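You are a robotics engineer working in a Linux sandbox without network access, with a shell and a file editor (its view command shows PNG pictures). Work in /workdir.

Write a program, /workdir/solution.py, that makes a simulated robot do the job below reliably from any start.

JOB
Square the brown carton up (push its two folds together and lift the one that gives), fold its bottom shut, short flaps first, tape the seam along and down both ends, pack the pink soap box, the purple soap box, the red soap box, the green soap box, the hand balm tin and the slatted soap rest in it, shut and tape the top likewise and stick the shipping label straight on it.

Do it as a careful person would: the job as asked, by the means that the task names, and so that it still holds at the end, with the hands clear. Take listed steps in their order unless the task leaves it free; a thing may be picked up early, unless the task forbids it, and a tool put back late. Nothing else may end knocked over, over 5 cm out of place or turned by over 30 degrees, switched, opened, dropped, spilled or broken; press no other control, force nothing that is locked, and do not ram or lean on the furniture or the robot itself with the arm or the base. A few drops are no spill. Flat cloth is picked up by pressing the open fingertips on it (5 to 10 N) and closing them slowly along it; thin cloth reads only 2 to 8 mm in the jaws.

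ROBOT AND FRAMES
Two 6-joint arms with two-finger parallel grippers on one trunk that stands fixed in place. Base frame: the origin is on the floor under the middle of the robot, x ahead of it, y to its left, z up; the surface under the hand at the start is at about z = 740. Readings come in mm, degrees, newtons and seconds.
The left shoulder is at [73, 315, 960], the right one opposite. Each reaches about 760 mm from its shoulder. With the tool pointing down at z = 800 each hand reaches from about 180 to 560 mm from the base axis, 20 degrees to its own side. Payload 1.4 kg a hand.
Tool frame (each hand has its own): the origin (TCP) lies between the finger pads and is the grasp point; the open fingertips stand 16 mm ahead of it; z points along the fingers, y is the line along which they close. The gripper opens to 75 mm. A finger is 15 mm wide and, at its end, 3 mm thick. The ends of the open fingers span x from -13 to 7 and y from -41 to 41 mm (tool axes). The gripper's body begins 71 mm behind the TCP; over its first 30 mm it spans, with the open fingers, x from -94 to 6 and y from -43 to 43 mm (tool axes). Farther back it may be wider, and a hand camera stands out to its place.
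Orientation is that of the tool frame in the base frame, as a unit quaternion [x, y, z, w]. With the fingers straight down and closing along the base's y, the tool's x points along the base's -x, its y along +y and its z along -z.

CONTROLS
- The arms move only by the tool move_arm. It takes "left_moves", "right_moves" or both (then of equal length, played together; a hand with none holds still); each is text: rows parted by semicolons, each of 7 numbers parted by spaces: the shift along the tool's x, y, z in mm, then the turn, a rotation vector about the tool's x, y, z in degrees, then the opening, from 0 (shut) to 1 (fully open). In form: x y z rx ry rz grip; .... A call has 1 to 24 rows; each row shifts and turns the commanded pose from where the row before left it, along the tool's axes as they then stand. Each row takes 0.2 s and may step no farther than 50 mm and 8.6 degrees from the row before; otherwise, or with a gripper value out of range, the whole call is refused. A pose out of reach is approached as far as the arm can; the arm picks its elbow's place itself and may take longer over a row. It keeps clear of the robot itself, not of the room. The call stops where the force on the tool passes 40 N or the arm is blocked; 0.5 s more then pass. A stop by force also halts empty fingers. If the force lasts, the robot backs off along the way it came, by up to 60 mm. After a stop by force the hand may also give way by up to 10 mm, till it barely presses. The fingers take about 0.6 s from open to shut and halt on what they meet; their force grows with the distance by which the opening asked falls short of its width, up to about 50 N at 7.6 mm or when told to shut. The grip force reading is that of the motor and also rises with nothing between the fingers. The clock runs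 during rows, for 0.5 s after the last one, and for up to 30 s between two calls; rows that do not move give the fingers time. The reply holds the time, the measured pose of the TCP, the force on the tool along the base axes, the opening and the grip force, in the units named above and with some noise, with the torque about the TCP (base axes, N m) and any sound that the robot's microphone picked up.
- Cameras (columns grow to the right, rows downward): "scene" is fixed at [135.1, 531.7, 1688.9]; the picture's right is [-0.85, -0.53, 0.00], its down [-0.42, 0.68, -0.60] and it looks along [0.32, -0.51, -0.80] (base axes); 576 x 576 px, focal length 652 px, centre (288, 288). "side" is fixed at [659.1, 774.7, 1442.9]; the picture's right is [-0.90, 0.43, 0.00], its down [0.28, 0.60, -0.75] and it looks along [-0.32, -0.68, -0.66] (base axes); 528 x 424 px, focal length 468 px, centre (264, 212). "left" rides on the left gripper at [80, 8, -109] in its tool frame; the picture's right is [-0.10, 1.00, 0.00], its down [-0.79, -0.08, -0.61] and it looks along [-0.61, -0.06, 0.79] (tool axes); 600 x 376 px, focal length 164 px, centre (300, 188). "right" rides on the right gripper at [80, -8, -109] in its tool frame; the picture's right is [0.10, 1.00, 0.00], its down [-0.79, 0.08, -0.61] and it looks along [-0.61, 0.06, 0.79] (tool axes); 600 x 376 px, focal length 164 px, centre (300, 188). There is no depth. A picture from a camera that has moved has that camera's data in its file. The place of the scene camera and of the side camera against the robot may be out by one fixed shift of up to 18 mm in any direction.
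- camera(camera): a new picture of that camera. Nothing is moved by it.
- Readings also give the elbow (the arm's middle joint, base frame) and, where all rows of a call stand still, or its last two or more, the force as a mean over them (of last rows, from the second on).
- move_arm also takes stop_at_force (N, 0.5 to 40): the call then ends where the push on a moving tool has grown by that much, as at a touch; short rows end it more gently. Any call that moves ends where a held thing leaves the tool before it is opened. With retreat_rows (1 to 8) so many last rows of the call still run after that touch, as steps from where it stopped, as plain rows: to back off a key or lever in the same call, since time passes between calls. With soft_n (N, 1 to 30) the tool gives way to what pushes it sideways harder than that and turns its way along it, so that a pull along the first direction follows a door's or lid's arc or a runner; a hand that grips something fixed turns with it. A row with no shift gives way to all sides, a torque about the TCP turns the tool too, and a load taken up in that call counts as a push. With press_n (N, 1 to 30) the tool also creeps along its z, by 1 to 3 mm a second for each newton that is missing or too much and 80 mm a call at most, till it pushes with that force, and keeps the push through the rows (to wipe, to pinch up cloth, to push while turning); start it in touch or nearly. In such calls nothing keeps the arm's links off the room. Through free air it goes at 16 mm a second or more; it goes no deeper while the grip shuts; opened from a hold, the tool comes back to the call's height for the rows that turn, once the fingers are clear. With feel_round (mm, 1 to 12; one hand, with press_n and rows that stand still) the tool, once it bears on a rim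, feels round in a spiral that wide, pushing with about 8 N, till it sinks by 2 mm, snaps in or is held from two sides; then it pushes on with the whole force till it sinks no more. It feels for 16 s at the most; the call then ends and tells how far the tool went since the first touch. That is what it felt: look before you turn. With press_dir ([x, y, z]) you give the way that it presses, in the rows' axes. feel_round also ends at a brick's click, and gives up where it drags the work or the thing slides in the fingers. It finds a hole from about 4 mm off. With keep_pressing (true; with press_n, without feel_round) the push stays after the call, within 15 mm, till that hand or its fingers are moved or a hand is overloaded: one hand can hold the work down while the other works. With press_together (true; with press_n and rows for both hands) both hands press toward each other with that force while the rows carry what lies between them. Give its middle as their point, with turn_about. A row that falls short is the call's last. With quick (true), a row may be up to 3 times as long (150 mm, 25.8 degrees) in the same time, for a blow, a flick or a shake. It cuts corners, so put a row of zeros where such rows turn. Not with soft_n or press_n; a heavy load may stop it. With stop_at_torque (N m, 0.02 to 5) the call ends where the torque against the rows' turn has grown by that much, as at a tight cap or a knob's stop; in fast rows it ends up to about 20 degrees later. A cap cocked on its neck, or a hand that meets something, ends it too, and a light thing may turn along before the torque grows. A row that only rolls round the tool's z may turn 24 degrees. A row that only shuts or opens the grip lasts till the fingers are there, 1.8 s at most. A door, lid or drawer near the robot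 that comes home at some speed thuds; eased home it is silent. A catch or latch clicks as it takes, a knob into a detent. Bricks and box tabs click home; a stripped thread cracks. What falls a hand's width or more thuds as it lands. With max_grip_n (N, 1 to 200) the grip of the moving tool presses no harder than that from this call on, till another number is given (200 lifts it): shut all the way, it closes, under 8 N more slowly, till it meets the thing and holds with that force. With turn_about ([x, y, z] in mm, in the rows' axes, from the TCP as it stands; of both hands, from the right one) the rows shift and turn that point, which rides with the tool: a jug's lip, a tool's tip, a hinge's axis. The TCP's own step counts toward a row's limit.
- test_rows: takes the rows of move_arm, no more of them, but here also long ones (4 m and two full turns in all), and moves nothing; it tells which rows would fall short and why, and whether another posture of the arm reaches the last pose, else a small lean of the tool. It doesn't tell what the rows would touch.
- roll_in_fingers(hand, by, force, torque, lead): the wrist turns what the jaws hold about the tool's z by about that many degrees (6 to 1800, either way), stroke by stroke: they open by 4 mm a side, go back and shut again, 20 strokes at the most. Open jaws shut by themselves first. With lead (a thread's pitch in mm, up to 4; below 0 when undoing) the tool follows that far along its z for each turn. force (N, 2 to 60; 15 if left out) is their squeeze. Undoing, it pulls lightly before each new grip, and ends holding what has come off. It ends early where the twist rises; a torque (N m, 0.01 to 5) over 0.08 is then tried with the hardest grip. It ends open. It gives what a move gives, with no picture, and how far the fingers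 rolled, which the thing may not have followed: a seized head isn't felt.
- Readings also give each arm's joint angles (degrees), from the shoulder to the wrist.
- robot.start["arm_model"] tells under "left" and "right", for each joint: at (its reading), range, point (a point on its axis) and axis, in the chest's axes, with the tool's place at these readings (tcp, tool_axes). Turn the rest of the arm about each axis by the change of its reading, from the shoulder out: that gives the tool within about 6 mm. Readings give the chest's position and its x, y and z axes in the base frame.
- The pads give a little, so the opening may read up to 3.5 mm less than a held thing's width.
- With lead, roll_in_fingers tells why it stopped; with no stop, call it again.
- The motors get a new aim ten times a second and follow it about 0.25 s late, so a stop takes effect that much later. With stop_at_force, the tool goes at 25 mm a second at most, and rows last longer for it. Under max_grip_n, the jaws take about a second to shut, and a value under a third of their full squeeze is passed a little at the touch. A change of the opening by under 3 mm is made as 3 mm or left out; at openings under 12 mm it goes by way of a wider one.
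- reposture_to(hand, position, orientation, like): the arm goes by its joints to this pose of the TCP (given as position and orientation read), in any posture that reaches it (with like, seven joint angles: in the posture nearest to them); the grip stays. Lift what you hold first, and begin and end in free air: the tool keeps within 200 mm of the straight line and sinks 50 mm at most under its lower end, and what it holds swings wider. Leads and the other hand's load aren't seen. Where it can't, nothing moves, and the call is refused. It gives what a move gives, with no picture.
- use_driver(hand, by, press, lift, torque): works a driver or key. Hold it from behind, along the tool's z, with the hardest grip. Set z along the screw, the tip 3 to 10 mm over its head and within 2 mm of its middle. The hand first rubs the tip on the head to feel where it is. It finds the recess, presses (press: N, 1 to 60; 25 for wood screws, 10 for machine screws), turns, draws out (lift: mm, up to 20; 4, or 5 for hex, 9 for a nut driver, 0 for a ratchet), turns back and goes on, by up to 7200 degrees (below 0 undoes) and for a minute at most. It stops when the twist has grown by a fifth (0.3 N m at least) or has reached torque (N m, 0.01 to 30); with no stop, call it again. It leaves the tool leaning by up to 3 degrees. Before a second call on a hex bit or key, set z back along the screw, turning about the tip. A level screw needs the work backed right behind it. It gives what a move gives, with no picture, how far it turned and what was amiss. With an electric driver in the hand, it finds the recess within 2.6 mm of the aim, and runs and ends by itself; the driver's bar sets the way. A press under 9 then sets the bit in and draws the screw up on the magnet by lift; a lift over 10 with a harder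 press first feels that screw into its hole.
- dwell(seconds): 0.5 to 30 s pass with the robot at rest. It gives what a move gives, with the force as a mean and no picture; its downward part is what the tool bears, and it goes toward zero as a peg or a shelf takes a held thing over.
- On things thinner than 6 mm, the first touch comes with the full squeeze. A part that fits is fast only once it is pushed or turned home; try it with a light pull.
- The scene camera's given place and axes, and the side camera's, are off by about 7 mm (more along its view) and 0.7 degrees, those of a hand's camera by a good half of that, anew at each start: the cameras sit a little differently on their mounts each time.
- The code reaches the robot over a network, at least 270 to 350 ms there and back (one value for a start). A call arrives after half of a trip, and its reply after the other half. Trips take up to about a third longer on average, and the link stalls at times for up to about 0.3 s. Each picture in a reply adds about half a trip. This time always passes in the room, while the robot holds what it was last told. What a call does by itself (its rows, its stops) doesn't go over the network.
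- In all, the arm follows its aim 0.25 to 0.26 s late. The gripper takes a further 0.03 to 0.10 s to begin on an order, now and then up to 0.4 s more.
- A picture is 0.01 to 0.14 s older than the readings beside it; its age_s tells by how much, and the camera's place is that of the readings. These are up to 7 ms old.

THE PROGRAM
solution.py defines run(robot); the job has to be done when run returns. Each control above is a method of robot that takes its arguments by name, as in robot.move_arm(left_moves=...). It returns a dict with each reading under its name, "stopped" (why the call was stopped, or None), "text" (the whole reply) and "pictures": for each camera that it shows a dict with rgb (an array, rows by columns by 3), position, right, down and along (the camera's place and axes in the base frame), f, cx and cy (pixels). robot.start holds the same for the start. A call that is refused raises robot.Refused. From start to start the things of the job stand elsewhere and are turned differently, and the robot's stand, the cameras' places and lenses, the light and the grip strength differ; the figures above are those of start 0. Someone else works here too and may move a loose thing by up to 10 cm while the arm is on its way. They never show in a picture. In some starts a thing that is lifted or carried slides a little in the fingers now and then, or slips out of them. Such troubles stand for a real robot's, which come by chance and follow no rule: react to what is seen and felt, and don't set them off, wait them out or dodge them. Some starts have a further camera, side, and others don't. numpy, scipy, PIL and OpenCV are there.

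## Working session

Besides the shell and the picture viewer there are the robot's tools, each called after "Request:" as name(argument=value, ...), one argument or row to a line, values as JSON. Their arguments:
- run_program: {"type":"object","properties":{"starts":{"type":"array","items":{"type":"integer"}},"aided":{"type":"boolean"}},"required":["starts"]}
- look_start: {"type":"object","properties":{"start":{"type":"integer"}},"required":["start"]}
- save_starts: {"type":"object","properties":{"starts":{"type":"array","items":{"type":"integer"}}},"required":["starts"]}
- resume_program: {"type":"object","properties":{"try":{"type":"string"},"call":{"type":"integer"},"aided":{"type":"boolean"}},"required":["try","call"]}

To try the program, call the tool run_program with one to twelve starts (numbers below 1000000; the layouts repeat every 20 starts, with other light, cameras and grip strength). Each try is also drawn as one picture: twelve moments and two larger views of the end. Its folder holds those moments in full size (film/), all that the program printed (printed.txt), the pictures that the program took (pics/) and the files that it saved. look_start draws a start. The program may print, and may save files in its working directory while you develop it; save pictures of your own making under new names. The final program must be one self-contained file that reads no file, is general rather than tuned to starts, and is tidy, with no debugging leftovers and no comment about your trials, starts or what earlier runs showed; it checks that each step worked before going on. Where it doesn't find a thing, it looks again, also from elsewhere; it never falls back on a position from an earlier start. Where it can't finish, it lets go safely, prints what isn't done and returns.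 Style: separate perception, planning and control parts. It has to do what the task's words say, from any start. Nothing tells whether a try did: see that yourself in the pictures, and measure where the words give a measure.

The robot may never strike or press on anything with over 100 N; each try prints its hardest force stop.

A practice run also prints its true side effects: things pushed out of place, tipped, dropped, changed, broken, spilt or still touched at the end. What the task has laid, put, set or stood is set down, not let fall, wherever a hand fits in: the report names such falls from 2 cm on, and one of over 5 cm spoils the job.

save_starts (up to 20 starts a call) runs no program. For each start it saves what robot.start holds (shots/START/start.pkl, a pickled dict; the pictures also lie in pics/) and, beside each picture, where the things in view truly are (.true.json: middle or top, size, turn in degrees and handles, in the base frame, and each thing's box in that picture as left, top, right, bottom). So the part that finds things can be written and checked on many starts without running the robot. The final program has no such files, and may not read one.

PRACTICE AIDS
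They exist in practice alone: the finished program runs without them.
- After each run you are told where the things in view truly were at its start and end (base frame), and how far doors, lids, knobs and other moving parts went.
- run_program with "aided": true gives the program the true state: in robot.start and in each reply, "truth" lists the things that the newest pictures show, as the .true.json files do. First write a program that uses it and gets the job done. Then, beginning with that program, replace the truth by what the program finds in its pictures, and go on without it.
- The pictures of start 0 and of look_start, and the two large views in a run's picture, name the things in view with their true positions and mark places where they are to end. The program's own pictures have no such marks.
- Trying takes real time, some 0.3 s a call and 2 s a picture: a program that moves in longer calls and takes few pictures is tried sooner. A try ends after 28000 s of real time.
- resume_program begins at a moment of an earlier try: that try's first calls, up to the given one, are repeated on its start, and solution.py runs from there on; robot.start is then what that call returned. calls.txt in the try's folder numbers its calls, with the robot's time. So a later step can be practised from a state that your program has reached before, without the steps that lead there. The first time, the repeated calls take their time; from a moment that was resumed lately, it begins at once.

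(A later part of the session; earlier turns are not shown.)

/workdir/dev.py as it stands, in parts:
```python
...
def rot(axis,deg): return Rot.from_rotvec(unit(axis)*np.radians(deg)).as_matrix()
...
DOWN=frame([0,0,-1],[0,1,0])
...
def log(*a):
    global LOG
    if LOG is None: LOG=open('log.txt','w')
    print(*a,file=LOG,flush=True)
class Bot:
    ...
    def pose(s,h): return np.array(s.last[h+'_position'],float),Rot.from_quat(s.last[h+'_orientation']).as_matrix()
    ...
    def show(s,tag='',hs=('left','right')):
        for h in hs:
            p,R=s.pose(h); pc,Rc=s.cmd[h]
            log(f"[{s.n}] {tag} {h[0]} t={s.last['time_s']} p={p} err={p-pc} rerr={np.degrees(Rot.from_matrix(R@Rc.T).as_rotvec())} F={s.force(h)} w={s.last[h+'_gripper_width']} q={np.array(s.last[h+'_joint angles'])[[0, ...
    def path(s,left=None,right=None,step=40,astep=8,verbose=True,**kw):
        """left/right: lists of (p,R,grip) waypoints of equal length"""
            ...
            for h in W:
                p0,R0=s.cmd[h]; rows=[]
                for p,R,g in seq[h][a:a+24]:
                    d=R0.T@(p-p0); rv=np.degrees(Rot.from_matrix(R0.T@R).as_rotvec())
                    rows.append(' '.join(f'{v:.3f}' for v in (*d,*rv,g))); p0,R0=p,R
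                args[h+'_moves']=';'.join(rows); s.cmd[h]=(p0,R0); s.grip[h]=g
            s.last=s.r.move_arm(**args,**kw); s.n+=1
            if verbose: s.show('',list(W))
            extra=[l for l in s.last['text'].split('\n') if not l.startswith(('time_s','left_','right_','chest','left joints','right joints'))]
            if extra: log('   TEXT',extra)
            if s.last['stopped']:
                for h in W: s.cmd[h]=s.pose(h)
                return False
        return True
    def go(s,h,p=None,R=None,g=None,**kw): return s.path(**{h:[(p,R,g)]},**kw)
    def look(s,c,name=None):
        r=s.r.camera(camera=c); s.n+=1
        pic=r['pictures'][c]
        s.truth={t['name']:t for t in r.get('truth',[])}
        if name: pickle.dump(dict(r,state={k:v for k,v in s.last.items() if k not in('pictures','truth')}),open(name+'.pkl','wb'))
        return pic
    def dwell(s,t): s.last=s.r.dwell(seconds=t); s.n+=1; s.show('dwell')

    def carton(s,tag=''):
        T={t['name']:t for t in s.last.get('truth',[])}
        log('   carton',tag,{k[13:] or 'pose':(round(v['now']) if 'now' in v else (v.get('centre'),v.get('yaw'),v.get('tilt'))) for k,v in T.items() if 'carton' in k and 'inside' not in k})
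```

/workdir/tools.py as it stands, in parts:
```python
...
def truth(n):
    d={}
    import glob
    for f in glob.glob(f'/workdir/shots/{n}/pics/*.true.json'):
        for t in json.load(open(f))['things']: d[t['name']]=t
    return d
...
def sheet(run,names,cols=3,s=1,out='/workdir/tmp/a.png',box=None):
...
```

View /workdir/tmp/a.png

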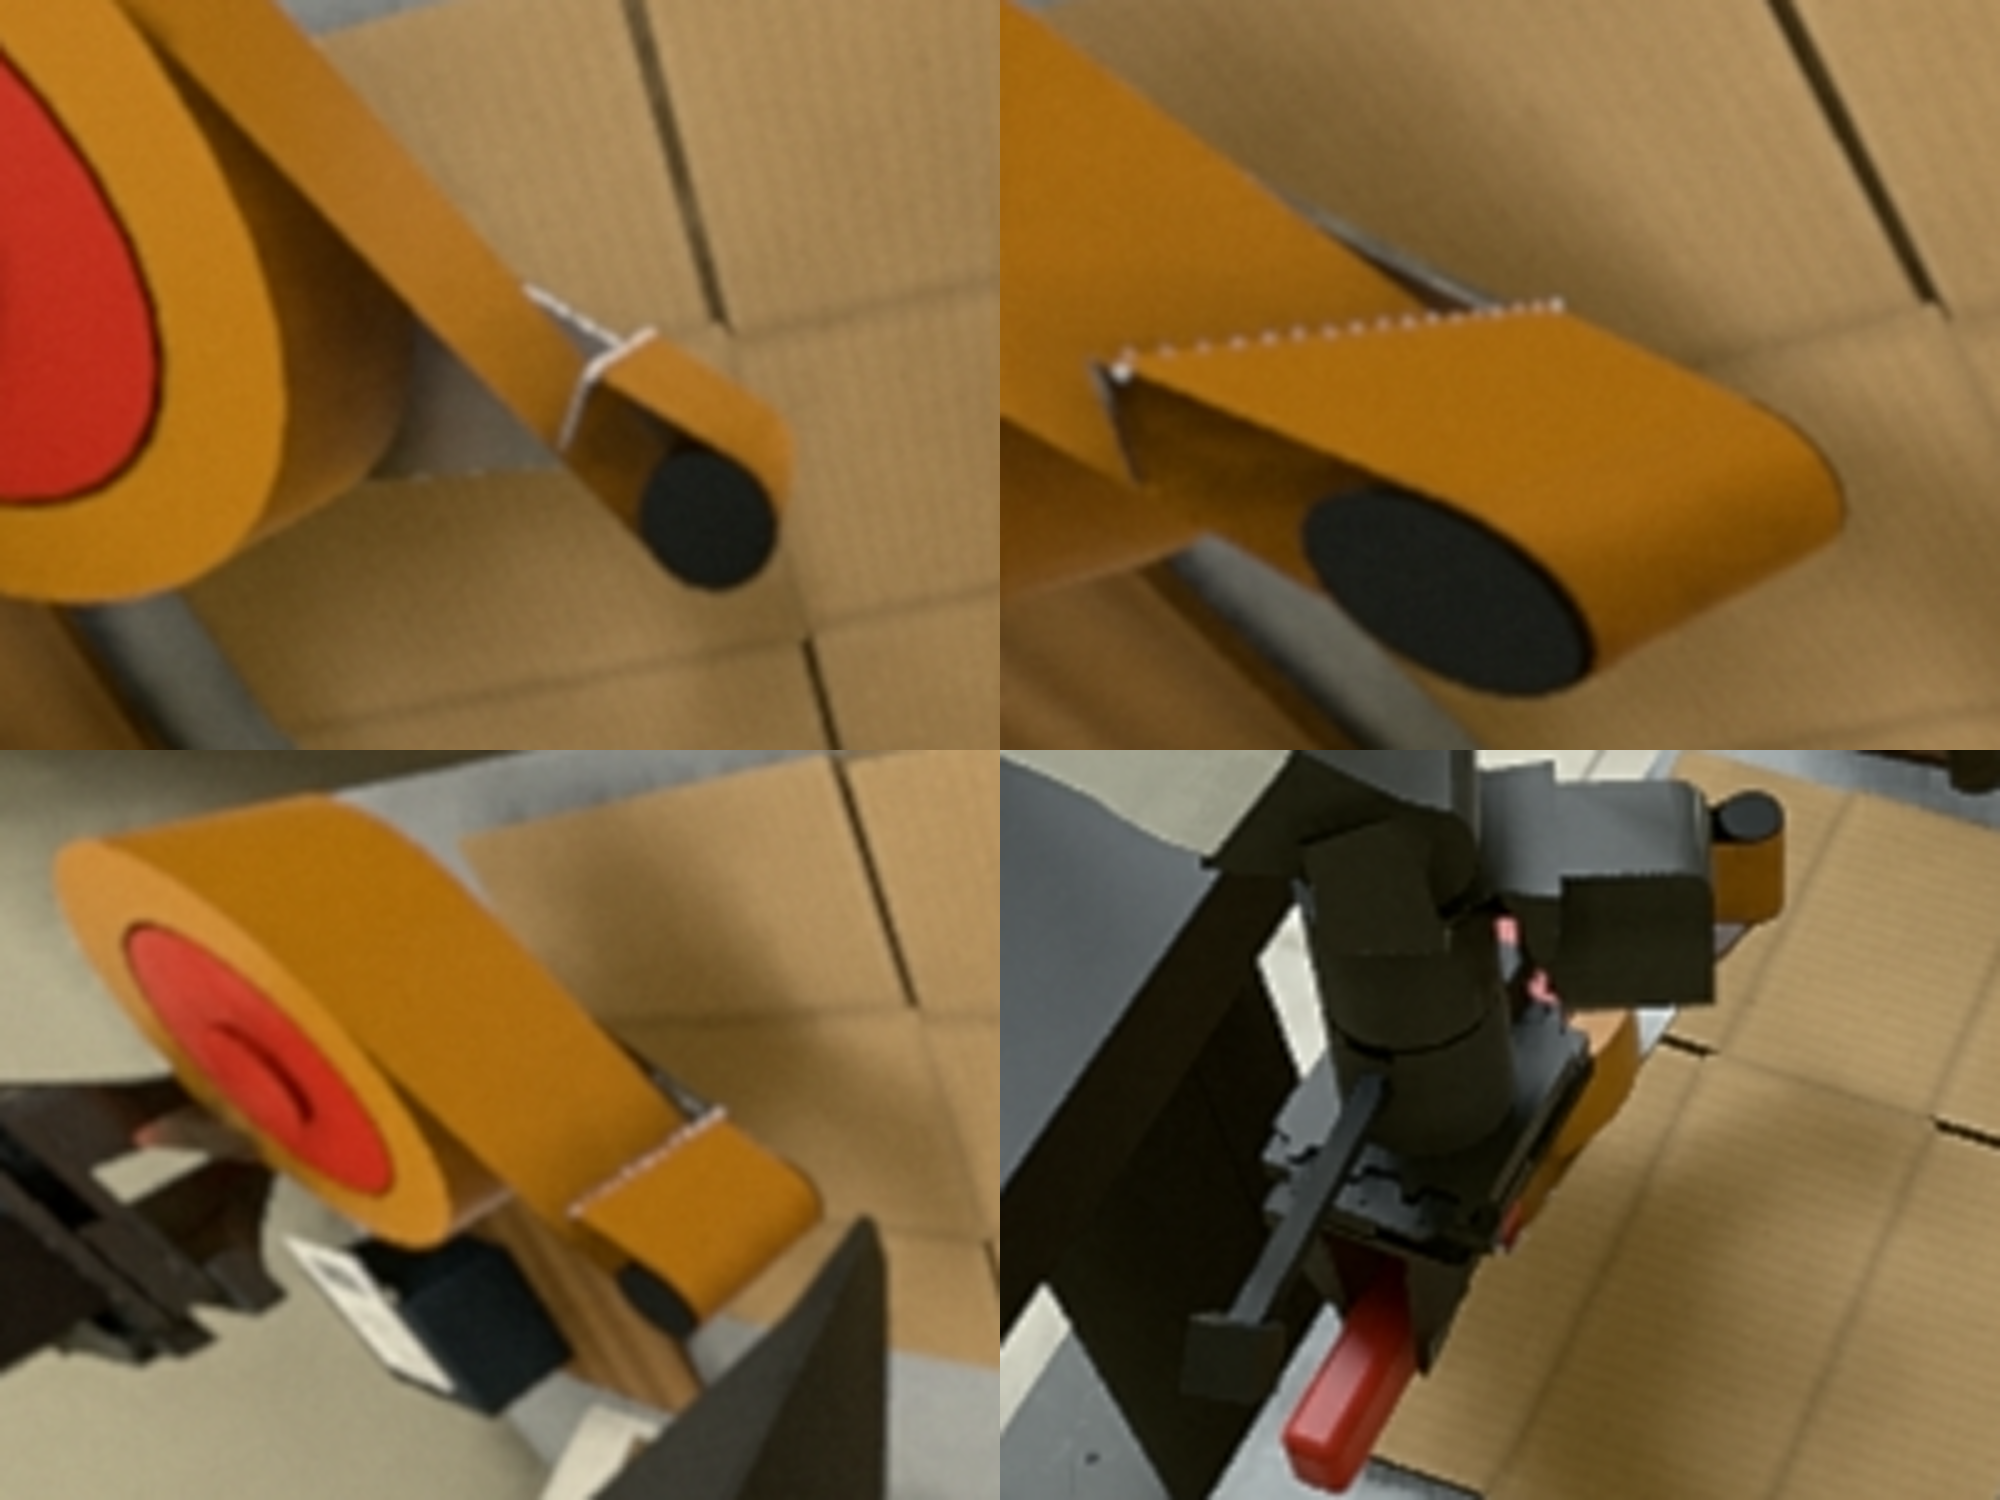

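```bash
cd /workdir; cat > exp.py <<'EOF'
def run(robot):
    b=Bot(robot)
    yaw=2; c=np.array([388,60,740.]); Q=rot(Z,yaw)
    P=lambda x,y,z: c+Q@np.array([x,y,z],float)
    R=Q@DOWN
    b.path(left=[(P(0,125,100),R,0),(P(0,125,30),R,0)],right=[(P(0,-285,100),R,0),(P(0,-285,30),R,0)])
    b.look('scene','a0')
    b.go('left',P(0,125,5),stop_at_force=4); zl=b.pose('left')[0][2]-740
    b.go('right',P(0,-285,5),stop_at_force=4); zr=b.pose('right')[0][2]-740
    b.path(left=[(P(0,125,zl+3),R,0)],right=[(P(0,-285,zr+3),R,0)])
    b.look('left','l0');b.look('right','r0')
    b.path(left=[(P(0,113,zl+3),R,0)],right=[(P(0,-273,zr+3),R,0)]); b.look('scene'); b.carton()
    k=0
    for phi in (10,20,30,45,60,75,90):
        f=np.radians(phi); sh=80*(1-np.cos(f))
        tilt=np.clip((phi-30)/50,0,1)*35
        Rl=Q@rot(X,-tilt)@DOWN
        b.path(left=[(P(0,112-sh,zl+3-16)-16*Rl[:,2],Rl,0)],right=[(P(0,-112-sh-160*np.cos(f),zr+3+max(0,160*np.sin(f)-12)),R,0)],step=10)
        b.look('scene',f's{phi}'); b.last['truth']=list(b.truth.values()); b.carton(phi)
    b.dwell(2)
    b.go('right',P(0,-260,200),step=10)
    for i in range(3):
        b.dwell(2); b.look('scene',f'e{i}'); b.last['truth']=list(b.truth.values()); b.carton('rel')
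EOF
cat dev.py exp.py > solution.py
```

```text
(no output)
```

Request:
run_program(
  starts=[3],
  aided=true,
)

```text
start 3: the program ran to its end; ended at 40 s after 31 calls; force stops 0; side effects: pk carton is still touched; picture: runs/005_start3/film.png
truly, at the start (base frame, mm): pink soap box middle [342.0, 325.0, 766.0], turned -79.0 degrees; brown carton inside top [344.0, 58.0, 823.0], turned -88.0 degrees; purple soap box middle [355.0, 236.0, 766.0], turned -81.0 degrees; red soap box middle [454.0, 340.0, 766.0], turned -83.0 degrees; green soap box middle [467.0, 251.0, 766.0], turned -85.0 degrees; hand balm tin middle [553.0, 356.0, 763.0], turned -82.0 degrees; slatted soap rest middle [581.0, 267.0, 760.0], turned 8.0 degrees; shipping label middle [521.0, -464.0, 826.0], turned -95.0 degrees; brown carton back bottom flap middle [302.0, -103.0, 751.0], turned to 0.0 degrees (shut 90.0, open 0.0); brown carton back wall middle [394.0, -100.0, 751.0], turned to 178.0 degrees (shut 90.0, open 0.0); brown carton front bottom flap middle [297.0, 57.0, 742.0], turned to 0.0 degrees (shut 90.0, open 0.0); brown carton left bottom flap middle [300.0, 87.0, 748.0], turned to 0.0 degrees (shut 90.0, open 0.0); brown carton right wall middle [395.0, -130.0, 745.0], turned to 2.0 degrees (shut 90.0, open 0.0); order board middle [460.0, 296.0, 745.0], turned -82.0 degrees; brown carton left wall middle [388.0, 90.0, 748.0], turned to 2.0 degrees (shut 90.0, open 0.0); brown carton back top flap middle [485.0, -97.0, 751.0], turned to 0.0 degrees (shut 90.0, open 0.0)
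truly, at the end (base frame, mm): brown carton middle [396.0, 9.0, 742.0], turned -91.0 degrees; pink soap box middle [342.0, 325.0, 766.0], turned -79.0 degrees; brown carton inside top [352.0, 10.0, 823.0], turned -91.0 degrees; purple soap box middle [355.0, 236.0, 766.0], turned -81.0 degrees; red soap box middle [454.0, 340.0, 766.0], turned -83.0 degrees; green soap box middle [467.0, 251.0, 766.0], turned -85.0 degrees; hand balm tin middle [553.0, 356.0, 763.0], turned -82.0 degrees; slatted soap rest middle [581.0, 267.0, 760.0], turned 8.0 degrees; shipping label middle [521.0, -464.0, 826.0], turned -95.0 degrees; brown carton left wall middle [397.0, 40.0, 748.0], turned to 2.0 degrees (shut 90.0, open 0.0); brown carton left bottom flap middle [309.0, 40.0, 748.0], turned to 0.0 degrees (shut 90.0, open 0.0); brown carton left top flap middle [484.0, 39.0, 748.0], turned to 0.0 degrees (shut 90.0, open 0.0); brown carton front bottom flap middle [305.0, 10.0, 742.0], turned to 0.0 degrees (shut 90.0, open 0.0); brown carton front top flap middle [488.0, 9.0, 742.0], turned to 0.0 degrees (shut 90.0, open 0.0); order board middle [460.0, 296.0, 745.0], turned -82.0 degrees; brown carton back wall middle [395.0, -150.0, 751.0], turned to 178.0 degrees (shut 90.0, open 0.0)
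truly, parts that move: brown carton back bottom flap turns from 90 (shut) to 0 (open) degrees: 0 at the start, 0 to 0 on the way, 0 at the end; brown carton back wall turns from 90 (shut) to 0 (open) degrees: 178 at the start, 178 to 178 on the way, 178 at the end; brown carton front bottom flap turns from 90 (shut) to 0 (open) degrees: 0 at the start, 0 to 0 on the way, 0 at the end; brown carton left bottom flap turns from 90 (shut) to 0 (open) degrees: 0 at the start, 0 to 0 on the way, 0 at the end; brown carton right wall turns from 90 (shut) to 0 (open) degrees: 2 at the start, 2 to 2 on the way, 2 at the end; brown carton left wall turns from 90 (shut) to 0 (open) degrees: 2 at the start, 2 to 2 on the way, 2 at the end; brown carton back top flap turns from 90 (shut) to 0 (open) degrees: 0 at the start, 0 to 0 on the way, 0 at the end; brown carton right top flap turns from 90 (shut) to 0 (open) degrees: -0 at the start, -0 to -0 on the way, -0 at the end
```

```bash
cd /workdir; cat runs/005_start3/log.txt | cut -c1-250; python3 -c "
from tools import *
sheet(5,['a0','s10','s20','s30','s45','s60','s90','e2'],4,1.4,box=(80,60,400,420))"
```

```text
[1]  l t=2.5 p=[383.3 184.5 771.7] err=[-0.3 -0.4  1.7] rerr=[ 0.  -0.2 -0.1] F=[-0.2  0.9  1.1] w=0.0 q=[ 17.3  38.5 103.   38.3  90.   19.2] 
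[1]  r t=2.5 p=[ 400.9 -224.6  771.2] err=[3.  0.2 1.2] rerr=[-0.1 -0.3 -0.3] F=[-0.1  0.   1.2] w=0.0 q=[ 11.3  39.8 100.8  39.1  90.1   9.6] 
[3]  l t=5.0 p=[382.6 185.2 755.8] err=[-1.   0.3 10.8] rerr=[0.1 0.1 0.1] F=[-0.5 -0.6  0.4] w=0.0 q=[ 17.2  40.8 103.5  35.8  90.   19.2] stopped in row 1 (left hand): the force on the tool changed by as much as was asked; the commanded pose now li
   TEXT ["stopped in row 1 (left hand): the force on the tool changed by as much as was asked; the commanded pose now lies on the row's line, as far along as the tool got"]
[4]  r t=7.0 p=[ 400.7 -224.7  754.5] err=[2.8 0.1 9.5] rerr=[-0.1 -0.1 -0.3] F=[-1.3  0.4  0.5] w=0.0 q=[ 11.3  42.2 101.1  36.6  90.1   9.6] stopped in row 1 (right hand): the force on the tool changed by as much as was asked; the commanded pose no
   TEXT ["stopped in row 1 (right hand): the force on the tool changed by as much as was asked; the commanded pose now lies on the row's line, as far along as the tool got"]
[5]  l t=8.0 p=[382.8 185.  758. ] err=[-0.8  0.1 -0.8] rerr=[-0.  -0.   0.1] F=[ 0.4  0.8 -1.2] w=0.0 q=[ 17.2  40.5 103.4  36.2  90.   19.2] 
[5]  r t=8.0 p=[ 398.  -225.2  756.2] err=[ 0.1 -0.4 -1.3] rerr=[-0.1 -0.1 -0.2] F=[1.1 0.6 0. ] w=0.0 q=[ 11.3  41.6 101.8  36.6  90.1   9.6] 
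[8]  l t=10.3 p=[385.2 173.5 759.1] err=[1.1 0.6 0.3] rerr=[-0.1 -0.2 -0.1] F=[ 0.8  1.1 -0.4] w=0.0 q=[ 18.7  41.1 101.9  36.8  90.   20.7] 
[8]  r t=10.3 p=[ 398.1 -213.2  757.3] err=[ 0.6 -0.4 -0.2] rerr=[ 0.  -0.3 -0.2] F=[-1.6  0.6 -0.2] w=0.0 q=[ 13.   41.6 101.3  36.7  90.1  11.2] 
   carton  {'pose': ([388.0, 60.0, 742.0], -88.0, 0), 'left wall': 2, 'right wall': 2, 'back wall': 178, 'left top flap': 0, 'left bottom flap': 0, 'right bottom flap': 0}
[10]  l t=12.0 p=[384.9 171.3 759.5] err=[0.8 0.6 0.7] rerr=[-0.1 -0.2 -0.1] F=[-2.7  0.9  0.4] w=0.0 q=[ 19.   41.1 101.8  36.9  90.   20.9] 
[10]  r t=12.0 p=[ 397.4 -211.6  772.4] err=[-0.1 -1.  -0.9] rerr=[ 0.  -0.2 -0.2] F=[ 0.8 -0.3 -1. ] w=0.0 q=[ 13.3  39.7 100.7  39.5  90.1  11.4] 
   carton 10 {'pose': ([388.0, 60.0, 742.0], -88.0, 0), 'left wall': 2, 'right wall': 2, 'back wall': 178, 'left top flap': 0, 'left bottom flap': 0, 'right bottom flap': 0}
[12]  l t=13.9 p=[384.1 167.9 759.3] err=[-0.2  0.8  0.5] rerr=[ 0.  -0.1 -0.1] F=[-1.2  1.5  0.5] w=0.0 q=[ 19.5  41.3 101.5  37.1  90.   21.4] 
[12]  r t=13.9 p=[ 397.3 -207.9  799.2] err=[-0.  -0.9 -1. ] rerr=[ 0.  -0.2 -0.2] F=[ 1.1 -0.8 -1.2] w=0.0 q=[13.8 36.5 99.  44.3 90.1 11.9] 
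   carton 20 {'pose': ([388.0, 59.0, 742.0], -88.0, 0), 'left wall': 2, 'right wall': 2, 'left top flap': 0, 'left bottom flap': 0, 'back wall': 178, 'right top flap': 0, 'right bottom flap': 0}
[14]  l t=15.9 p=[384.6 161.5 759.8] err=[0.1 0.3 1. ] rerr=[ 0.  -0.1 -0.1] F=[-0.9  1.6  0.6] w=0.0 q=[ 20.4  41.7 100.6  37.6  90.1  22.3] 
[14]  r t=15.9 p=[ 396.6 -201.2  824.1] err=[-0.5 -0.1 -1.4] rerr=[ 0.  -0.2 -0.2] F=[ 2.5  0.7 -1.3] w=0.0 q=[14.8 34.1 96.5 49.2 90.  12.9] 
   carton 30 {'pose': ([389.0, 54.0, 742.0], -88.0, 0), 'left wall': 2, 'right wall': 2, 'left top flap': 0, 'left bottom flap': 0, 'back wall': 178, 'right top flap': 0, 'right bottom flap': 0}
[16]  l t=18.1 p=[383.9 152.3 757.9] err=[-0.9  0.9 -0.6] rerr=[ 0.6  0.2 -0.1] F=[ 1.5 -0.2 -0.6] w=0.0 q=[ 17.7  40.5 104.2  32.2  80.6  19.9] 
[16]  r t=18.1 p=[ 395.5 -188.8  857. ] err=[-1.2 -0.4 -1.6] rerr=[ 0.  -0.1 -0.1] F=[ 0.5 -0.1 -1.3] w=0.0 q=[16.5 31.6 92.3 55.9 90.  14.7] 
   carton 45 {'pose': ([388.0, 41.0, 742.0], -88.0, 0), 'left wall': 2, 'right wall': 2, 'left top flap': 0, 'left bottom flap': 0, 'back wall': 178, 'front top flap': 0, 'front bottom flap': 0}
[18]  l t=20.3 p=[384.3 140.2 756.8] err=[-1.   2.5 -0.9] rerr=[0.6 0.  0.1] F=[-2.  -0.1  0.6] w=0.0 q=[ 15.3  40.1 107.7  25.8  70.6  18.5] 
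[18]  r t=20.3 p=[ 395.1 -172.3  883.5] err=[-1.  -0.4 -0.6] rerr=[ 0.1 -0.1 -0.1] F=[-0.2 -0.2 -0.9] w=0.0 q=[18.8 30.9 87.2 61.8 90.  16.9] 
   carton 60 {'pose': ([389.0, 25.0, 742.0], -88.0, 0), 'left wall': 2, 'left bottom flap': 0, 'left top flap': 0, 'back wall': 178, 'right wall': 2, 'front bottom flap': 0, 'front top flap': 0}
[20]  l t=22.3 p=[384.9 125.5 755.8] err=[-1.   4.5 -0.6] rerr=[1.6 0.1 0.1] F=[-1.1  2.1  3.1] w=0.0 q=[ 13.8  41.3 109.7  20.1  61.3  18.2] 
[20]  r t=22.3 p=[ 395.7 -153.3  900.7] err=[ 0.3 -0.7  0.7] rerr=[ 0.2 -0.3 -0.1] F=[-2.8 -0.7  0.1] w=0.0 q=[21.3 31.4 82.4 65.8 89.9 19.4] 
   carton 75 {'pose': ([393.0, 10.0, 742.0], -90.0, 0), 'left wall': 2, 'left bottom flap': 0, 'left top flap': 0, 'front bottom flap': 0, 'back wall': 178, 'front top flap': 0, 'right wall': 2}
[22]  l t=24.3 p=[383.4 121.6 754.6] err=[-3.2 20.4 -1.3] rerr=[4.8 1.  0.4] F=[-0.2 20.5 21.4] w=0.0 q=[ 14.3  41.8 109.5  20.   61.   19.1] 
[22]  r t=24.3 p=[ 394.2 -131.4  906.5] err=[-0.5  0.5  1. ] rerr=[ 0.2 -0.2 -0.1] F=[-2.2 -0.6 -0.6] w=0.0 q=[24.2 32.8 78.9 67.8 89.9 22.3] 
   carton 90 {'pose': ([396.0, 10.0, 742.0], -91.0, 0), 'left wall': 2, 'left bottom flap': 0, 'left top flap': 0, 'front bottom flap': 0, 'back wall': 178, 'front top flap': 0, 'right wall': 2}
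[24] dwell l t=27.7 p=[383.5 121.6 754.5] err=[-3.1 20.4 -1.4] rerr=[4.8 1.  0.4] F=[-1.  21.2 21.5] w=0.0 q=[ 14.3  41.8 109.5  20.   61.1  19.1] 
[24] dwell r t=27.7 p=[ 394.2 -131.4  906.5] err=[-0.5  0.5  1. ] rerr=[ 0.2 -0.2 -0.1] F=[-1.6 -1.1  0.1] w=0.0 q=[24.2 32.8 78.9 67.8 89.9 22.3] 
[25]  r t=30.1 p=[ 396.8 -199.8  938.7] err=[-0.3  0.  -1.3] rerr=[ 0.  -0.2 -0.3] F=[2.1 0.7 0. ] w=0.0 q=[15.  27.4 79.8 72.6 90.  13.2] 
[26] dwell l t=33.0 p=[383.5 121.6 754.5] err=[-3.1 20.4 -1.4] rerr=[4.8 1.  0.4] F=[ 0.5 20.3 21.7] w=0.0 q=[ 14.3  41.8 109.5  20.   61.1  19.1] 
[26] dwell r t=33.0 p=[ 396.9 -199.8  938.6] err=[-0.2  0.  -1.4] rerr=[ 0.  -0.2 -0.3] F=[ 1.7  0.2 -0.2] w=0.0 q=[15.  27.5 79.8 72.6 90.1 13.2] 
   carton rel {'pose': ([396.0, 9.0, 742.0], -91.0, 0), 'left wall': 2, 'left bottom flap': 0, 'left top flap': 0, 'front bottom flap': 0, 'front top flap': 0, 'back wall': 178}
[28] dwell l t=36.4 p=[383.5 121.6 754.5] err=[-3.1 20.4 -1.4] rerr=[4.8 1.  0.4] F=[ 0.9 20.8 21.6] w=0.0 q=[ 14.3  41.8 109.5  20.   61.1  19.1] 
[28] dwell r t=36.4 p=[ 396.9 -199.8  938.7] err=[-0.2  0.  -1.3] rerr=[ 0.  -0.2 -0.3] F=[1.3 0.2 0.8] w=0.0 q=[15.  27.4 79.8 72.6 90.  13.2] 
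   carton rel {'pose': ([396.0, 9.0, 742.0], -91.0, 0), 'left wall': 2, 'left bottom flap': 0, 'left top flap': 0, 'front bottom flap': 0, 'front top flap': 0, 'back wall': 178}
[30] dwell l t=39.8 p=[383.5 121.6 754.5] err=[-3.1 20.4 -1.4] rerr=[4.8 1.  0.4] F=[ 1.6 20.6 20.9] w=0.0 q=[ 14.3  41.8 109.5  20.1  61.1  19.1] 
[30] dwell r t=39.8 p=[ 396.9 -199.8  938.8] err=[-0.2  0.  -1.2] rerr=[ 0.  -0.2 -0.3] F=[ 0.  -0.3  0. ] w=0.0 q=[15.  27.4 79.8 72.6 90.  13.2] 
   carton rel {'pose': ([396.0, 9.0, 742.0], -91.0, 0), 'left wall': 2, 'left bottom flap': 0, 'left top flap': 0, 'front bottom flap': 0, 'front top flap': 0, 'back wall': 178}
```

View /workdir/tmp/a.png

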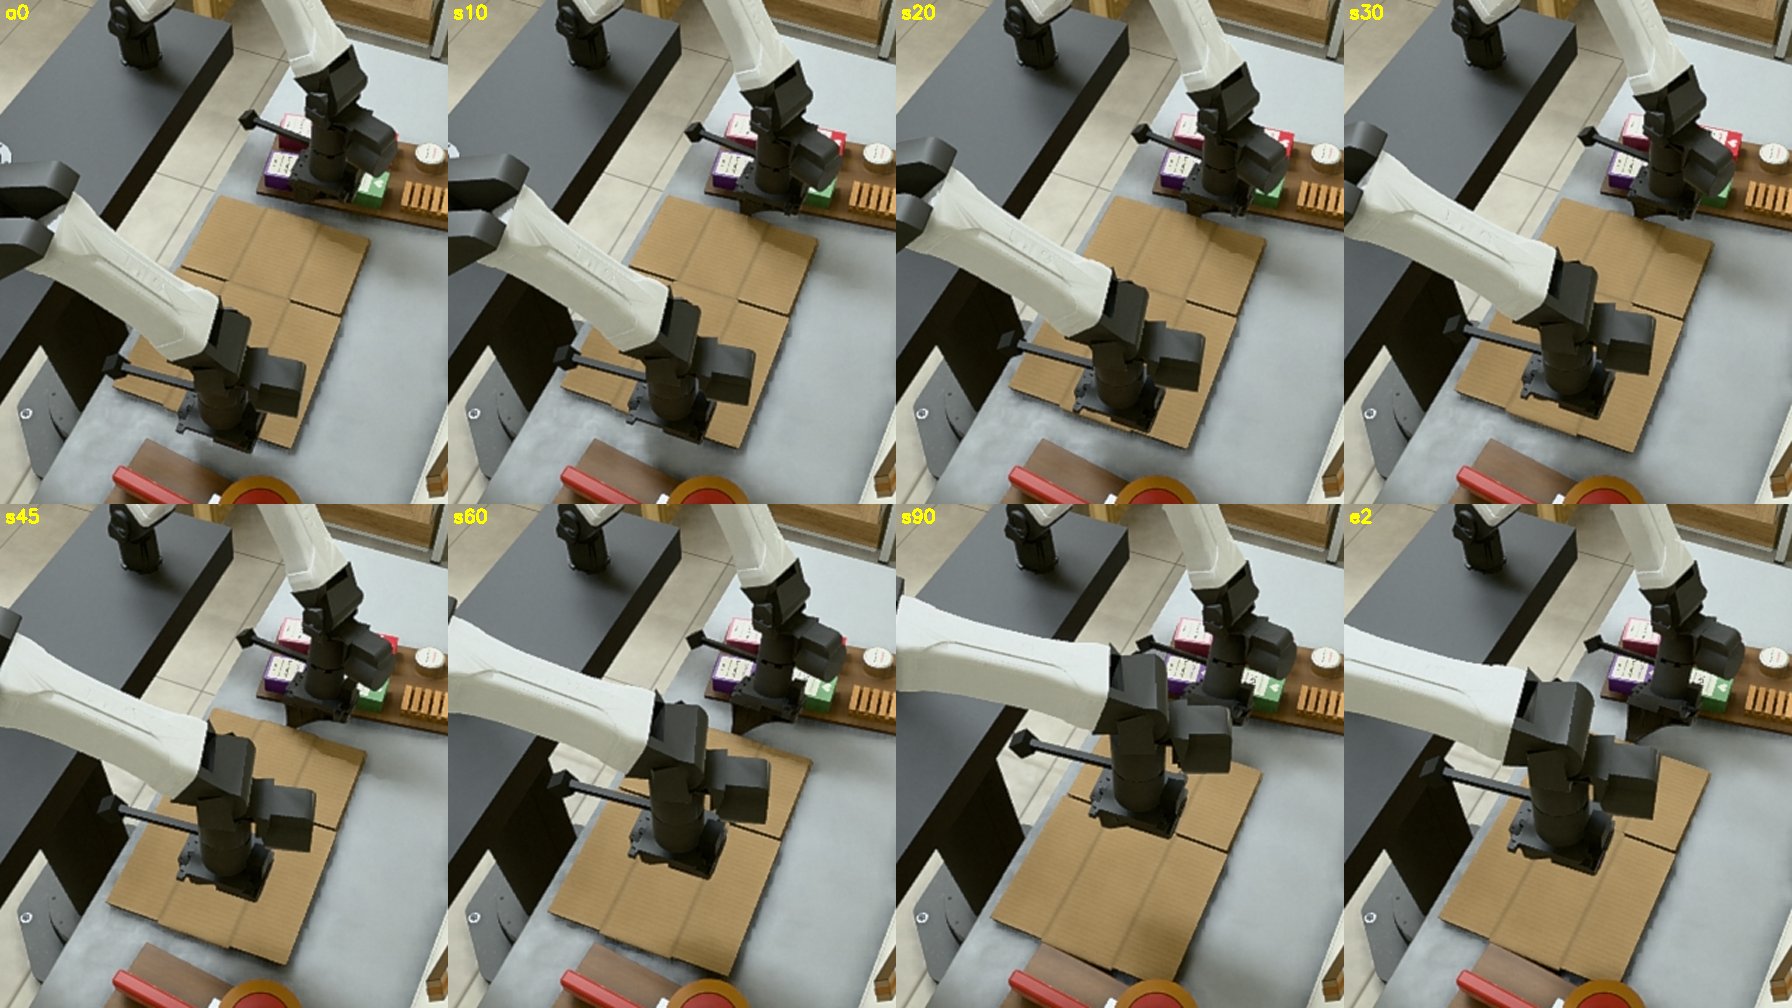

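```bash
cd /workdir; python3 - <<'EOF'
s=open('dev.py').read()
s=s.replace("""        T={t['name']:t for t in s.last.get('truth',[])}
""","""        T=s.truth
""").replace("{k[13:] or 'pose':","{''.join(w[0] for w in k[13:].split()).upper() or 'pose':").replace("s.last['stopped'] or '')","(s.last['stopped'] or '')[:60])").replace("'left joints','right joints'","'left joints','right joints','stopped in'")
s+='''
    def see(s,name=None,c='scene'):
        s.look(c,name); s.carton(name or '')
'''
open('dev.py','w').write(s)
EOF
cat > exp.py <<'EOF'
def run(robot):
    b=Bot(robot)
    yaw=2; c=np.array([388,60,740.]); Q=rot(Z,yaw)
    P=lambda x,y,z: c+Q@np.array([x,y,z],float)
    R=Q@DOWN
    b.path(left=[(P(0,125,100),R,0),(P(0,125,30),R,0)],right=[(P(0,-285,100),R,0),(P(0,-285,30),R,0)])
    b.go('left',P(0,125,5),stop_at_force=4); zl=b.pose('left')[0][2]-740
    b.go('right',P(0,-285,5),stop_at_force=4); zr=b.pose('right')[0][2]-740
    b.path(left=[(P(0,125,zl+3),R,0)],right=[(P(0,-285,zr+3),R,0)])
    for d in (0,3,6,9):
        b.path(left=[(P(0,113-d,zl+3),R,0)],right=[(P(0,-273+d,zr+3),R,0)]); b.see()
    for phi in (5,10,20,30,45,60,75,90):
        f=np.radians(phi); sh=80*(1-np.cos(f)); d=9 if phi<15 else 5
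        tilt=np.clip((phi-30)/50,0,1)*35
        Rl=Q@rot(X,-tilt)@DOWN
        b.path(left=[(P(0,113-d-sh,zl+5-16)-16*Rl[:,2],Rl,0)],right=[(P(0,-113+d-sh-160*np.cos(f),zr+3+max(0,160*np.sin(f)-min(phi,20))),R,0)],step=10)
        b.see(f's{phi}')
    b.dwell(2)
    b.go('right',P(0,-260,200),step=10)
    for i in range(2):
        b.dwell(2); b.see(f'e{i}')
EOF
cat dev.py exp.py > solution.py
```

```text
(no output)
```

Request:
run_program(
  starts=[3],
  aided=true,
)

```text
start 3: the program ran to its end; ended at 42 s after 34 calls; force stops 0; side effects: pk carton is still touched; picture: runs/006_start3/film.png
truly, at the start (base frame, mm): pink soap box middle [342.0, 325.0, 766.0], turned -79.0 degrees; brown carton inside top [344.0, 58.0, 823.0], turned -88.0 degrees; purple soap box middle [355.0, 236.0, 766.0], turned -81.0 degrees; red soap box middle [454.0, 340.0, 766.0], turned -83.0 degrees; green soap box middle [467.0, 251.0, 766.0], turned -85.0 degrees; hand balm tin middle [553.0, 356.0, 763.0], turned -82.0 degrees; slatted soap rest middle [581.0, 267.0, 760.0], turned 8.0 degrees; shipping label middle [521.0, -464.0, 826.0], turned -95.0 degrees; brown carton back bottom flap middle [302.0, -103.0, 751.0], turned to 0.0 degrees (shut 90.0, open 0.0); brown carton back wall middle [394.0, -100.0, 751.0], turned to 178.0 degrees (shut 90.0, open 0.0); brown carton front bottom flap middle [297.0, 57.0, 742.0], turned to 0.0 degrees (shut 90.0, open 0.0); brown carton left bottom flap middle [300.0, 87.0, 748.0], turned to 0.0 degrees (shut 90.0, open 0.0); brown carton right wall middle [395.0, -130.0, 745.0], turned to 2.0 degrees (shut 90.0, open 0.0); order board middle [460.0, 296.0, 745.0], turned -82.0 degrees;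 brown carton left wall middle [388.0, 90.0, 748.0], turned to 2.0 degrees (shut 90.0, open 0.0); brown carton back top flap middle [485.0, -97.0, 751.0], turned to 0.0 degrees (shut 90.0, open 0.0)
truly, at the end (base frame, mm): pink soap box middle [342.0, 325.0, 766.0], turned -79.0 degrees; brown carton inside top [341.0, -9.0, 823.0], turned -92.0 degrees; purple soap box middle [355.0, 236.0, 766.0], turned -81.0 degrees; red soap box middle [454.0, 340.0, 766.0], turned -83.0 degrees; green soap box middle [467.0, 251.0, 766.0], turned -85.0 degrees; hand balm tin middle [553.0, 356.0, 763.0], turned -82.0 degrees; slatted soap rest middle [581.0, 267.0, 760.0], turned 8.0 degrees; shipping label middle [519.0, -471.0, 826.0], turned -92.0 degrees; brown carton left wall middle [386.0, 20.0, 748.0], turned to 2.0 degrees (shut 90.0, open 0.0); brown carton left bottom flap middle [299.0, 22.0, 748.0], turned to 0.0 degrees (shut 90.0, open 0.0); brown carton left top flap middle [474.0, 17.0, 748.0], turned to 0.0 degrees (shut 90.0, open 0.0); brown carton front bottom flap middle [294.0, -8.0, 742.0], turned to 0.0 degrees (shut 90.0, open 0.0); brown carton front top flap middle [477.0, -13.0, 742.0], turned to 0.0 degrees (shut 90.0, open 0.0); brown carton back wall middle [381.0, -170.0, 751.0], turned to 178.0 degrees (shut 90.0, open 0.0); order board middle [460.0, 296.0, 745.0], turned -82.0 degrees; brown carton back top flap middle [472.0, -173.0, 751.0], turned to 0.0 degrees (shut 90.0, open 0.0)
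truly, parts that move: brown carton back bottom flap turns from 90 (shut) to 0 (open) degrees: 0 at the start, 0 to 0 on the way, 0 at the end; brown carton back wall turns from 90 (shut) to 0 (open) degrees: 178 at the start, 178 to 178 on the way, 178 at the end; brown carton front bottom flap turns from 90 (shut) to 0 (open) degrees: 0 at the start, 0 to 0 on the way, 0 at the end; brown carton left bottom flap turns from 90 (shut) to 0 (open) degrees: 0 at the start, 0 to 0 on the way, 0 at the end; brown carton right wall turns from 90 (shut) to 0 (open) degrees: 2 at the start, 2 to 2 on the way, 2 at the end; brown carton left wall turns from 90 (shut) to 0 (open) degrees: 2 at the start, 2 to 2 on the way, 2 at the end; brown carton back top flap turns from 90 (shut) to 0 (open) degrees: 0 at the start, 0 to 0 on the way, 0 at the end; brown carton right top flap turns from 90 (shut) to 0 (open) degrees: -0 at the start, -0 to -0 on the way, -0 at the end
```

```bash
cd /workdir; cat runs/006_start3/log.txt | sed 's/rerr=[^]]*]//; s/ q=[^]]*]//' | tail -n +7| cut -c1-250; python3 -c "
from tools import *
sheet(6,['s5','s10','s20','s30','s45','s60','s90','e1'],4,1.4,box=(80,60,400,420))"
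```

```text
[5]  l t=8.6 p=[385.1 173.8 759.5] err=[1.  0.9 0.7]  F=[-1.5  0.5  0.6] w=0.0 
[5]  r t=8.6 p=[ 398.1 -212.9  757.2] err=[ 0.6 -0.1 -0.5]  F=[-0.5 -0.7 -0.3] w=0.0 
   carton  {'LW': 2, 'BW': 178, 'LTF': 0, 'LBF': 0, 'FTF': 0, 'BTF': 0, 'BBF': 0}
[7]  l t=10.3 p=[385.3 170.9 759.2] err=[1.1 1.  0.4]  F=[-1.5  0.1  0.5] w=0.0 
[7]  r t=10.3 p=[ 398.2 -210.   757.5] err=[ 0.8 -0.2 -0.2]  F=[1.2 0.  0.3] w=0.0 
   carton  {'LW': 2, 'BW': 178, 'LTF': 0, 'LBF': 0, 'FTF': 0, 'BTF': 0, 'BBF': 0}
[9]  l t=11.8 p=[384.5 168.1 759.4] err=[0.2 1.2 0.6]  F=[-2.2  1.1  0.6] w=0.0 
[9]  r t=11.8 p=[ 398.7 -208.   757.7] err=[ 1.4 -1.2  0. ]  F=[ 0.7 -0.4 -0.3] w=0.0 
   carton  {'LW': 2, 'BW': 178, 'LTF': 0, 'LBF': 0, 'RBF': 0, 'FTF': 0, 'BTF': 0}
[11]  l t=13.3 p=[384.4 167.3 759.3] err=[0.  3.4 0.5]  F=[-0.3  0.5 -0.2] w=0.0 
[11]  r t=13.3 p=[ 398.4 -207.1  757.8] err=[ 1.2 -3.3  0.1]  F=[-0.9 -1.9 -1. ] w=0.0 
   carton  {'LW': 2, 'BW': 178, 'LTF': 0, 'LBF': 0, 'FTF': 0, 'BTF': 0, 'FBF': 0}
[13]  l t=14.9 p=[383.7 166.3 760.6] err=[-0.7  2.7 -0.2]  F=[-1.   0.6 -0.2] w=0.0 
[13]  r t=14.9 p=[ 397.5 -206.4  765.7] err=[ 0.3 -2.9 -0.9]  F=[ 2.3 -0.1 -2.4] w=0.0 
   carton s5 {'LW': 2, 'BW': 178, 'LTF': 0, 'LBF': 0, 'RBF': 0, 'BTF': 0, 'FTF': 0, 'BBF': 0}
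[15]  l t=16.4 p=[383.9 165.  760.5] err=[-0.5  2.3 -0.3]  F=[-0.4  0.3 -0.8] w=0.0 
[15]  r t=16.4 p=[ 396.9 -204.6  774.5] err=[-0.3 -2.  -1. ]  F=[-1.9 -0.9 -0.1] w=0.0 
   carton s10 {'LW': 2, 'BW': 178, 'LTF': 0, 'LBF': 0, 'RBF': 0, 'BTF': 0, 'FTF': 0, 'BBF': 0}
[17]  l t=18.3 p=[383.9 164.9 760.5] err=[-0.5  1.8 -0.3]  F=[-0.7  0.7  0. ] w=0.0 
[17]  r t=18.3 p=[ 397.2 -204.8  791.5] err=[ 0.  -1.8 -0.9]  F=[-0.4 -0.9 -0.9] w=0.0 
   carton s20 {'LW': 2, 'RW': 2, 'BW': 178, 'LTF': 0, 'LBF': 0, 'RTF': 0, 'RBF': 0, 'FTF': 0}
[19]  l t=20.3 p=[385.  159.9 760.9] err=[0.4 2.7 0.1]  F=[-0.5  0.5 -0.5] w=0.0 
[19]  r t=20.3 p=[ 397.1 -197.9  816.7] err=[ 0.1 -0.8 -1. ]  F=[ 2.2  0.4 -1.1] w=0.0 
   carton s30 {'LW': 2, 'RW': 2, 'BW': 178, 'LTF': 0, 'LBF': 0, 'RTF': 0, 'FTF': 0, 'BTF': 0}
[21]  l t=22.6 p=[384.  148.7 760.1] err=[-0.9  1.3 -0.4]  F=[ 1.2 -0.5 -0.4] w=0.0 
[21]  r t=22.6 p=[ 397.3 -185.9  848.3] err=[ 0.8 -1.5 -2.5]  F=[-1.8 -1.3 -0.4] w=0.0 
   carton s45 {'LW': 2, 'RW': 2, 'BW': 178, 'LTF': 0, 'LBF': 0, 'RTF': 0, 'FTF': 0, 'FBF': 0}
[23]  l t=24.9 p=[384.9 134.5 758.8] err=[-0.5  0.8 -0.9]  F=[0.4 0.6 1.5] w=0.0 
[23]  r t=24.9 p=[ 395.4 -168.9  875.3] err=[-0.6 -1.  -1. ]  F=[ 1.2  0.2 -0.6] w=0.0 
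   carton s60 {'LW': 2, 'LBF': 0, 'LTF': 0, 'BW': 178, 'RW': 2, 'FBF': 0, 'FTF': 0, 'RTF': 0}
[25]  l t=26.8 p=[384.6 124.2 757.3] err=[-1.4  7.2 -1.1]  F=[2.9 6.5 8.9] w=0.0 
[25]  r t=26.8 p=[ 395.3 -150.4  891.8] err=[ 0.  -1.8 -0.4]  F=[-3.7 -1.5 -0.4] w=0.0 
   carton s75 {'LW': 2, 'LBF': 0, 'LTF': 0, 'BW': 178, 'FBF': 0, 'FTF': 0, 'BTF': 0, 'BBF': 0}
[27]  l t=28.8 p=[385.7 104.3 757.2] err=[-1.   7.1 -0.7]  F=[1.7 8.8 9.1] w=0.0 
[27]  r t=28.8 p=[ 395.8 -129.4  896.9] err=[ 1.2 -1.5 -0.8]  F=[-3.8 -2.2 -1.1] w=0.0 
   carton s90 {'LW': 2, 'LBF': 0, 'LTF': 0, 'FBF': 0, 'BW': 178, 'FTF': 0, 'BTF': 0, 'BBF': 0}
[29] dwell l t=32.1 p=[385.6 104.2 757. ] err=[-1.1  7.  -0.9]  F=[1.2 7.9 8.2] w=0.0 
[29] dwell r t=32.1 p=[ 396.1 -129.3  897. ] err=[ 1.5 -1.4 -0.7]  F=[-1.6 -1.   0.2] w=0.0 
[30]  r t=34.8 p=[ 398.4 -200.8  937.8] err=[ 1.3 -1.  -2.2]  F=[-0.8  1.  -1.2] w=0.0 
[31] dwell l t=37.6 p=[385.6 104.1 757. ] err=[-1.1  6.9 -0.9]  F=[0.2 7.3 7.2] w=0.0 
[31] dwell r t=37.6 p=[ 398.5 -200.8  937.9] err=[ 1.4 -1.  -2.1]  F=[ 0.1 -0.2 -1. ] w=0.0 
   carton e0 {'LW': 2, 'LBF': 0, 'LTF': 0, 'FBF': 0, 'FTF': 0, 'BW': 178, 'BTF': 0}
[33] dwell l t=41.0 p=[385.6 104.  757. ] err=[-1.1  6.8 -0.9]  F=[1.6 7.3 8.3] w=0.0 
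[33] dwell r t=41.0 p=[ 398.6 -200.8  938. ] err=[ 1.5 -1.  -2. ]  F=[ 1.   1.  -0.1] w=0.0 
   carton e1 {'LW': 2, 'LBF': 0, 'LTF': 0, 'FBF': 0, 'FTF': 0, 'BW': 178, 'BTF': 0}
```

View /workdir/tmp/a.png

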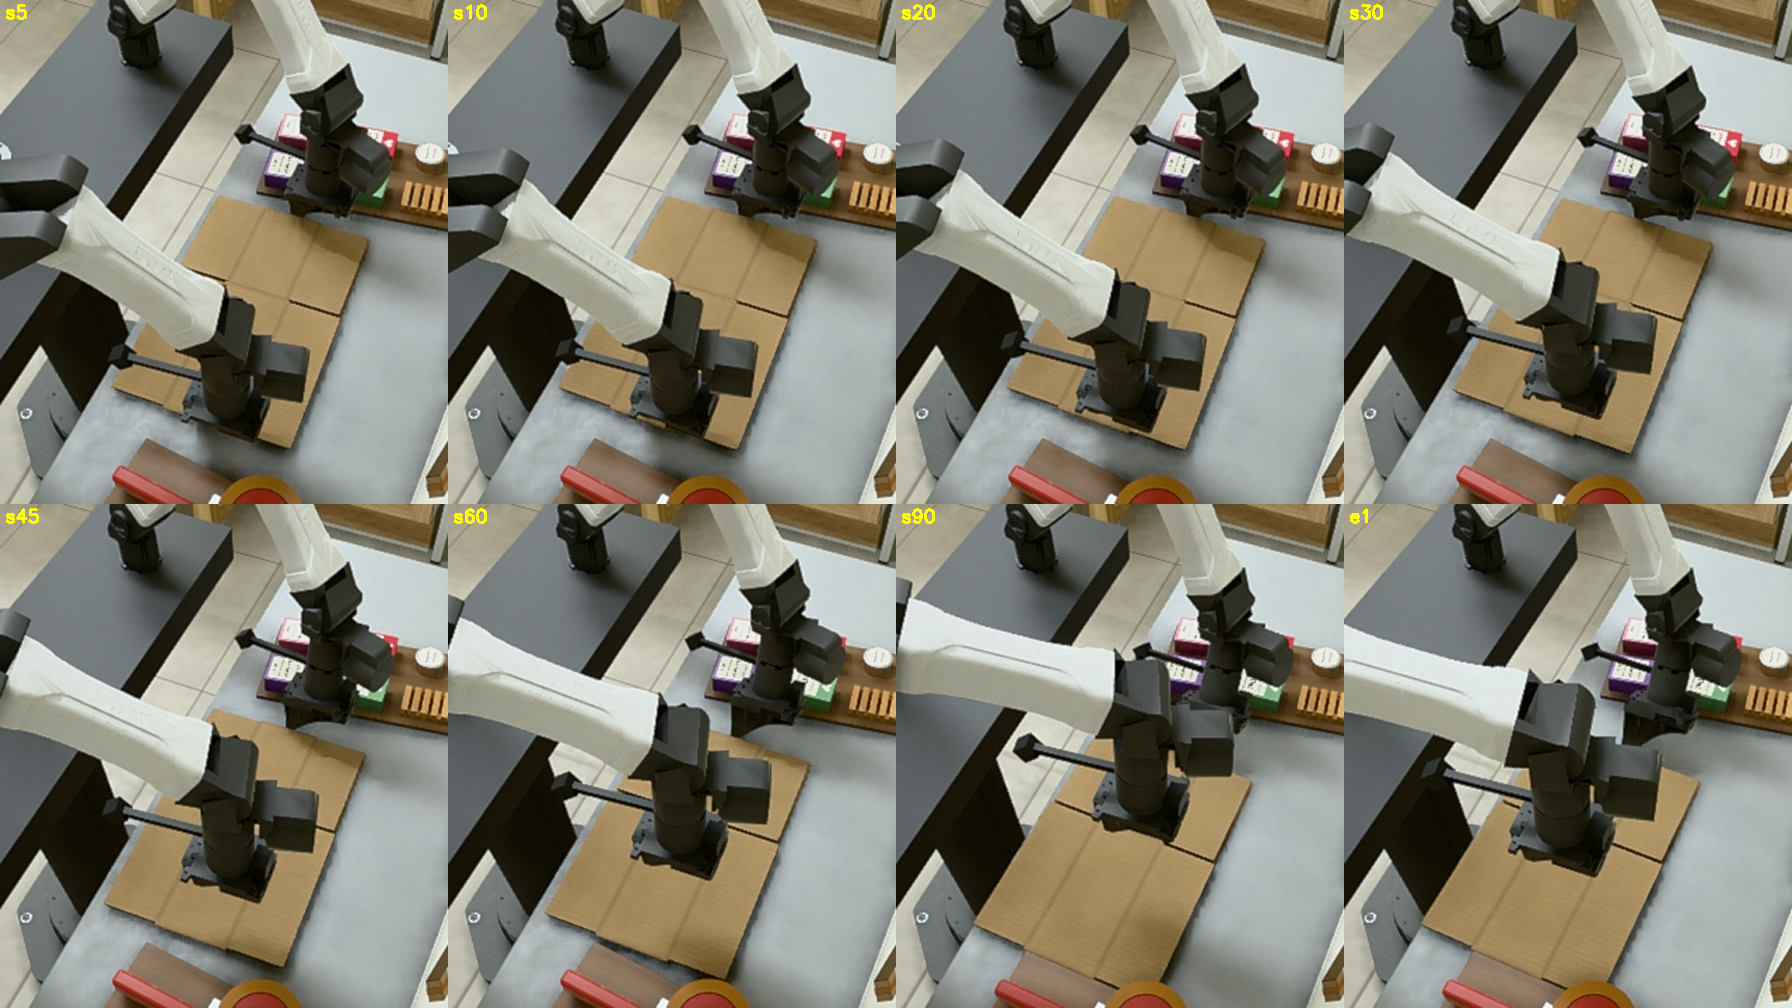

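```bash
cd /workdir; cat > exp.py <<'EOF'
def run(robot):
    b=Bot(robot)
    yaw=2; c=np.array([388,60,740.]); Q=rot(Z,yaw)
    P=lambda x,y,z: c+Q@np.array([x,y,z],float)
    R=Q@DOWN
    b.path(left=[(P(0,125,100),R,0),(P(0,125,30),R,0)],right=[(P(0,-285,100),R,0),(P(0,-285,30),R,0)])
    b.go('left',P(0,125,5),stop_at_force=4); zl=b.pose('left')[0][2]-740
    b.go('right',P(0,-285,5),stop_at_force=4); zr=b.pose('right')[0][2]-740
    b.path(left=[(P(0,125,zl+2),R,0)],right=[(P(0,-285,zr+2),R,0)])
    for d in (9,14,19,24):
        b.path(left=[(P(0,113-d,zl+2),R,0)],right=[(P(0,-273+d,zr+2),R,0)],step=8); b.see()
    for phi in (3,6,10,15,20,30):
        f=np.radians(phi); sh=80*(1-np.cos(f)); d=24
        b.path(left=[(P(0,113-d-sh,zl+2),R,0)],right=[(P(0,-113+d-sh-160*np.cos(f),zr+2+160*np.sin(f)),R,0)],step=10)
        b.see(f's{phi}')
EOF
cat dev.py exp.py > solution.py; cat > lg <<'EOF'
#!/bin/bash
d=$(ls -d /workdir/runs/* | tail -1); [ -n "$1" ] && d=$(ls -d /workdir/runs/$(printf %03d $1)_*)
echo $d; sed 's/ q=[^]]*]//; s/  */ /g' $d/log.txt | cut -c1-240
EOF
chmod +x lg
```

```text
(no output)
```

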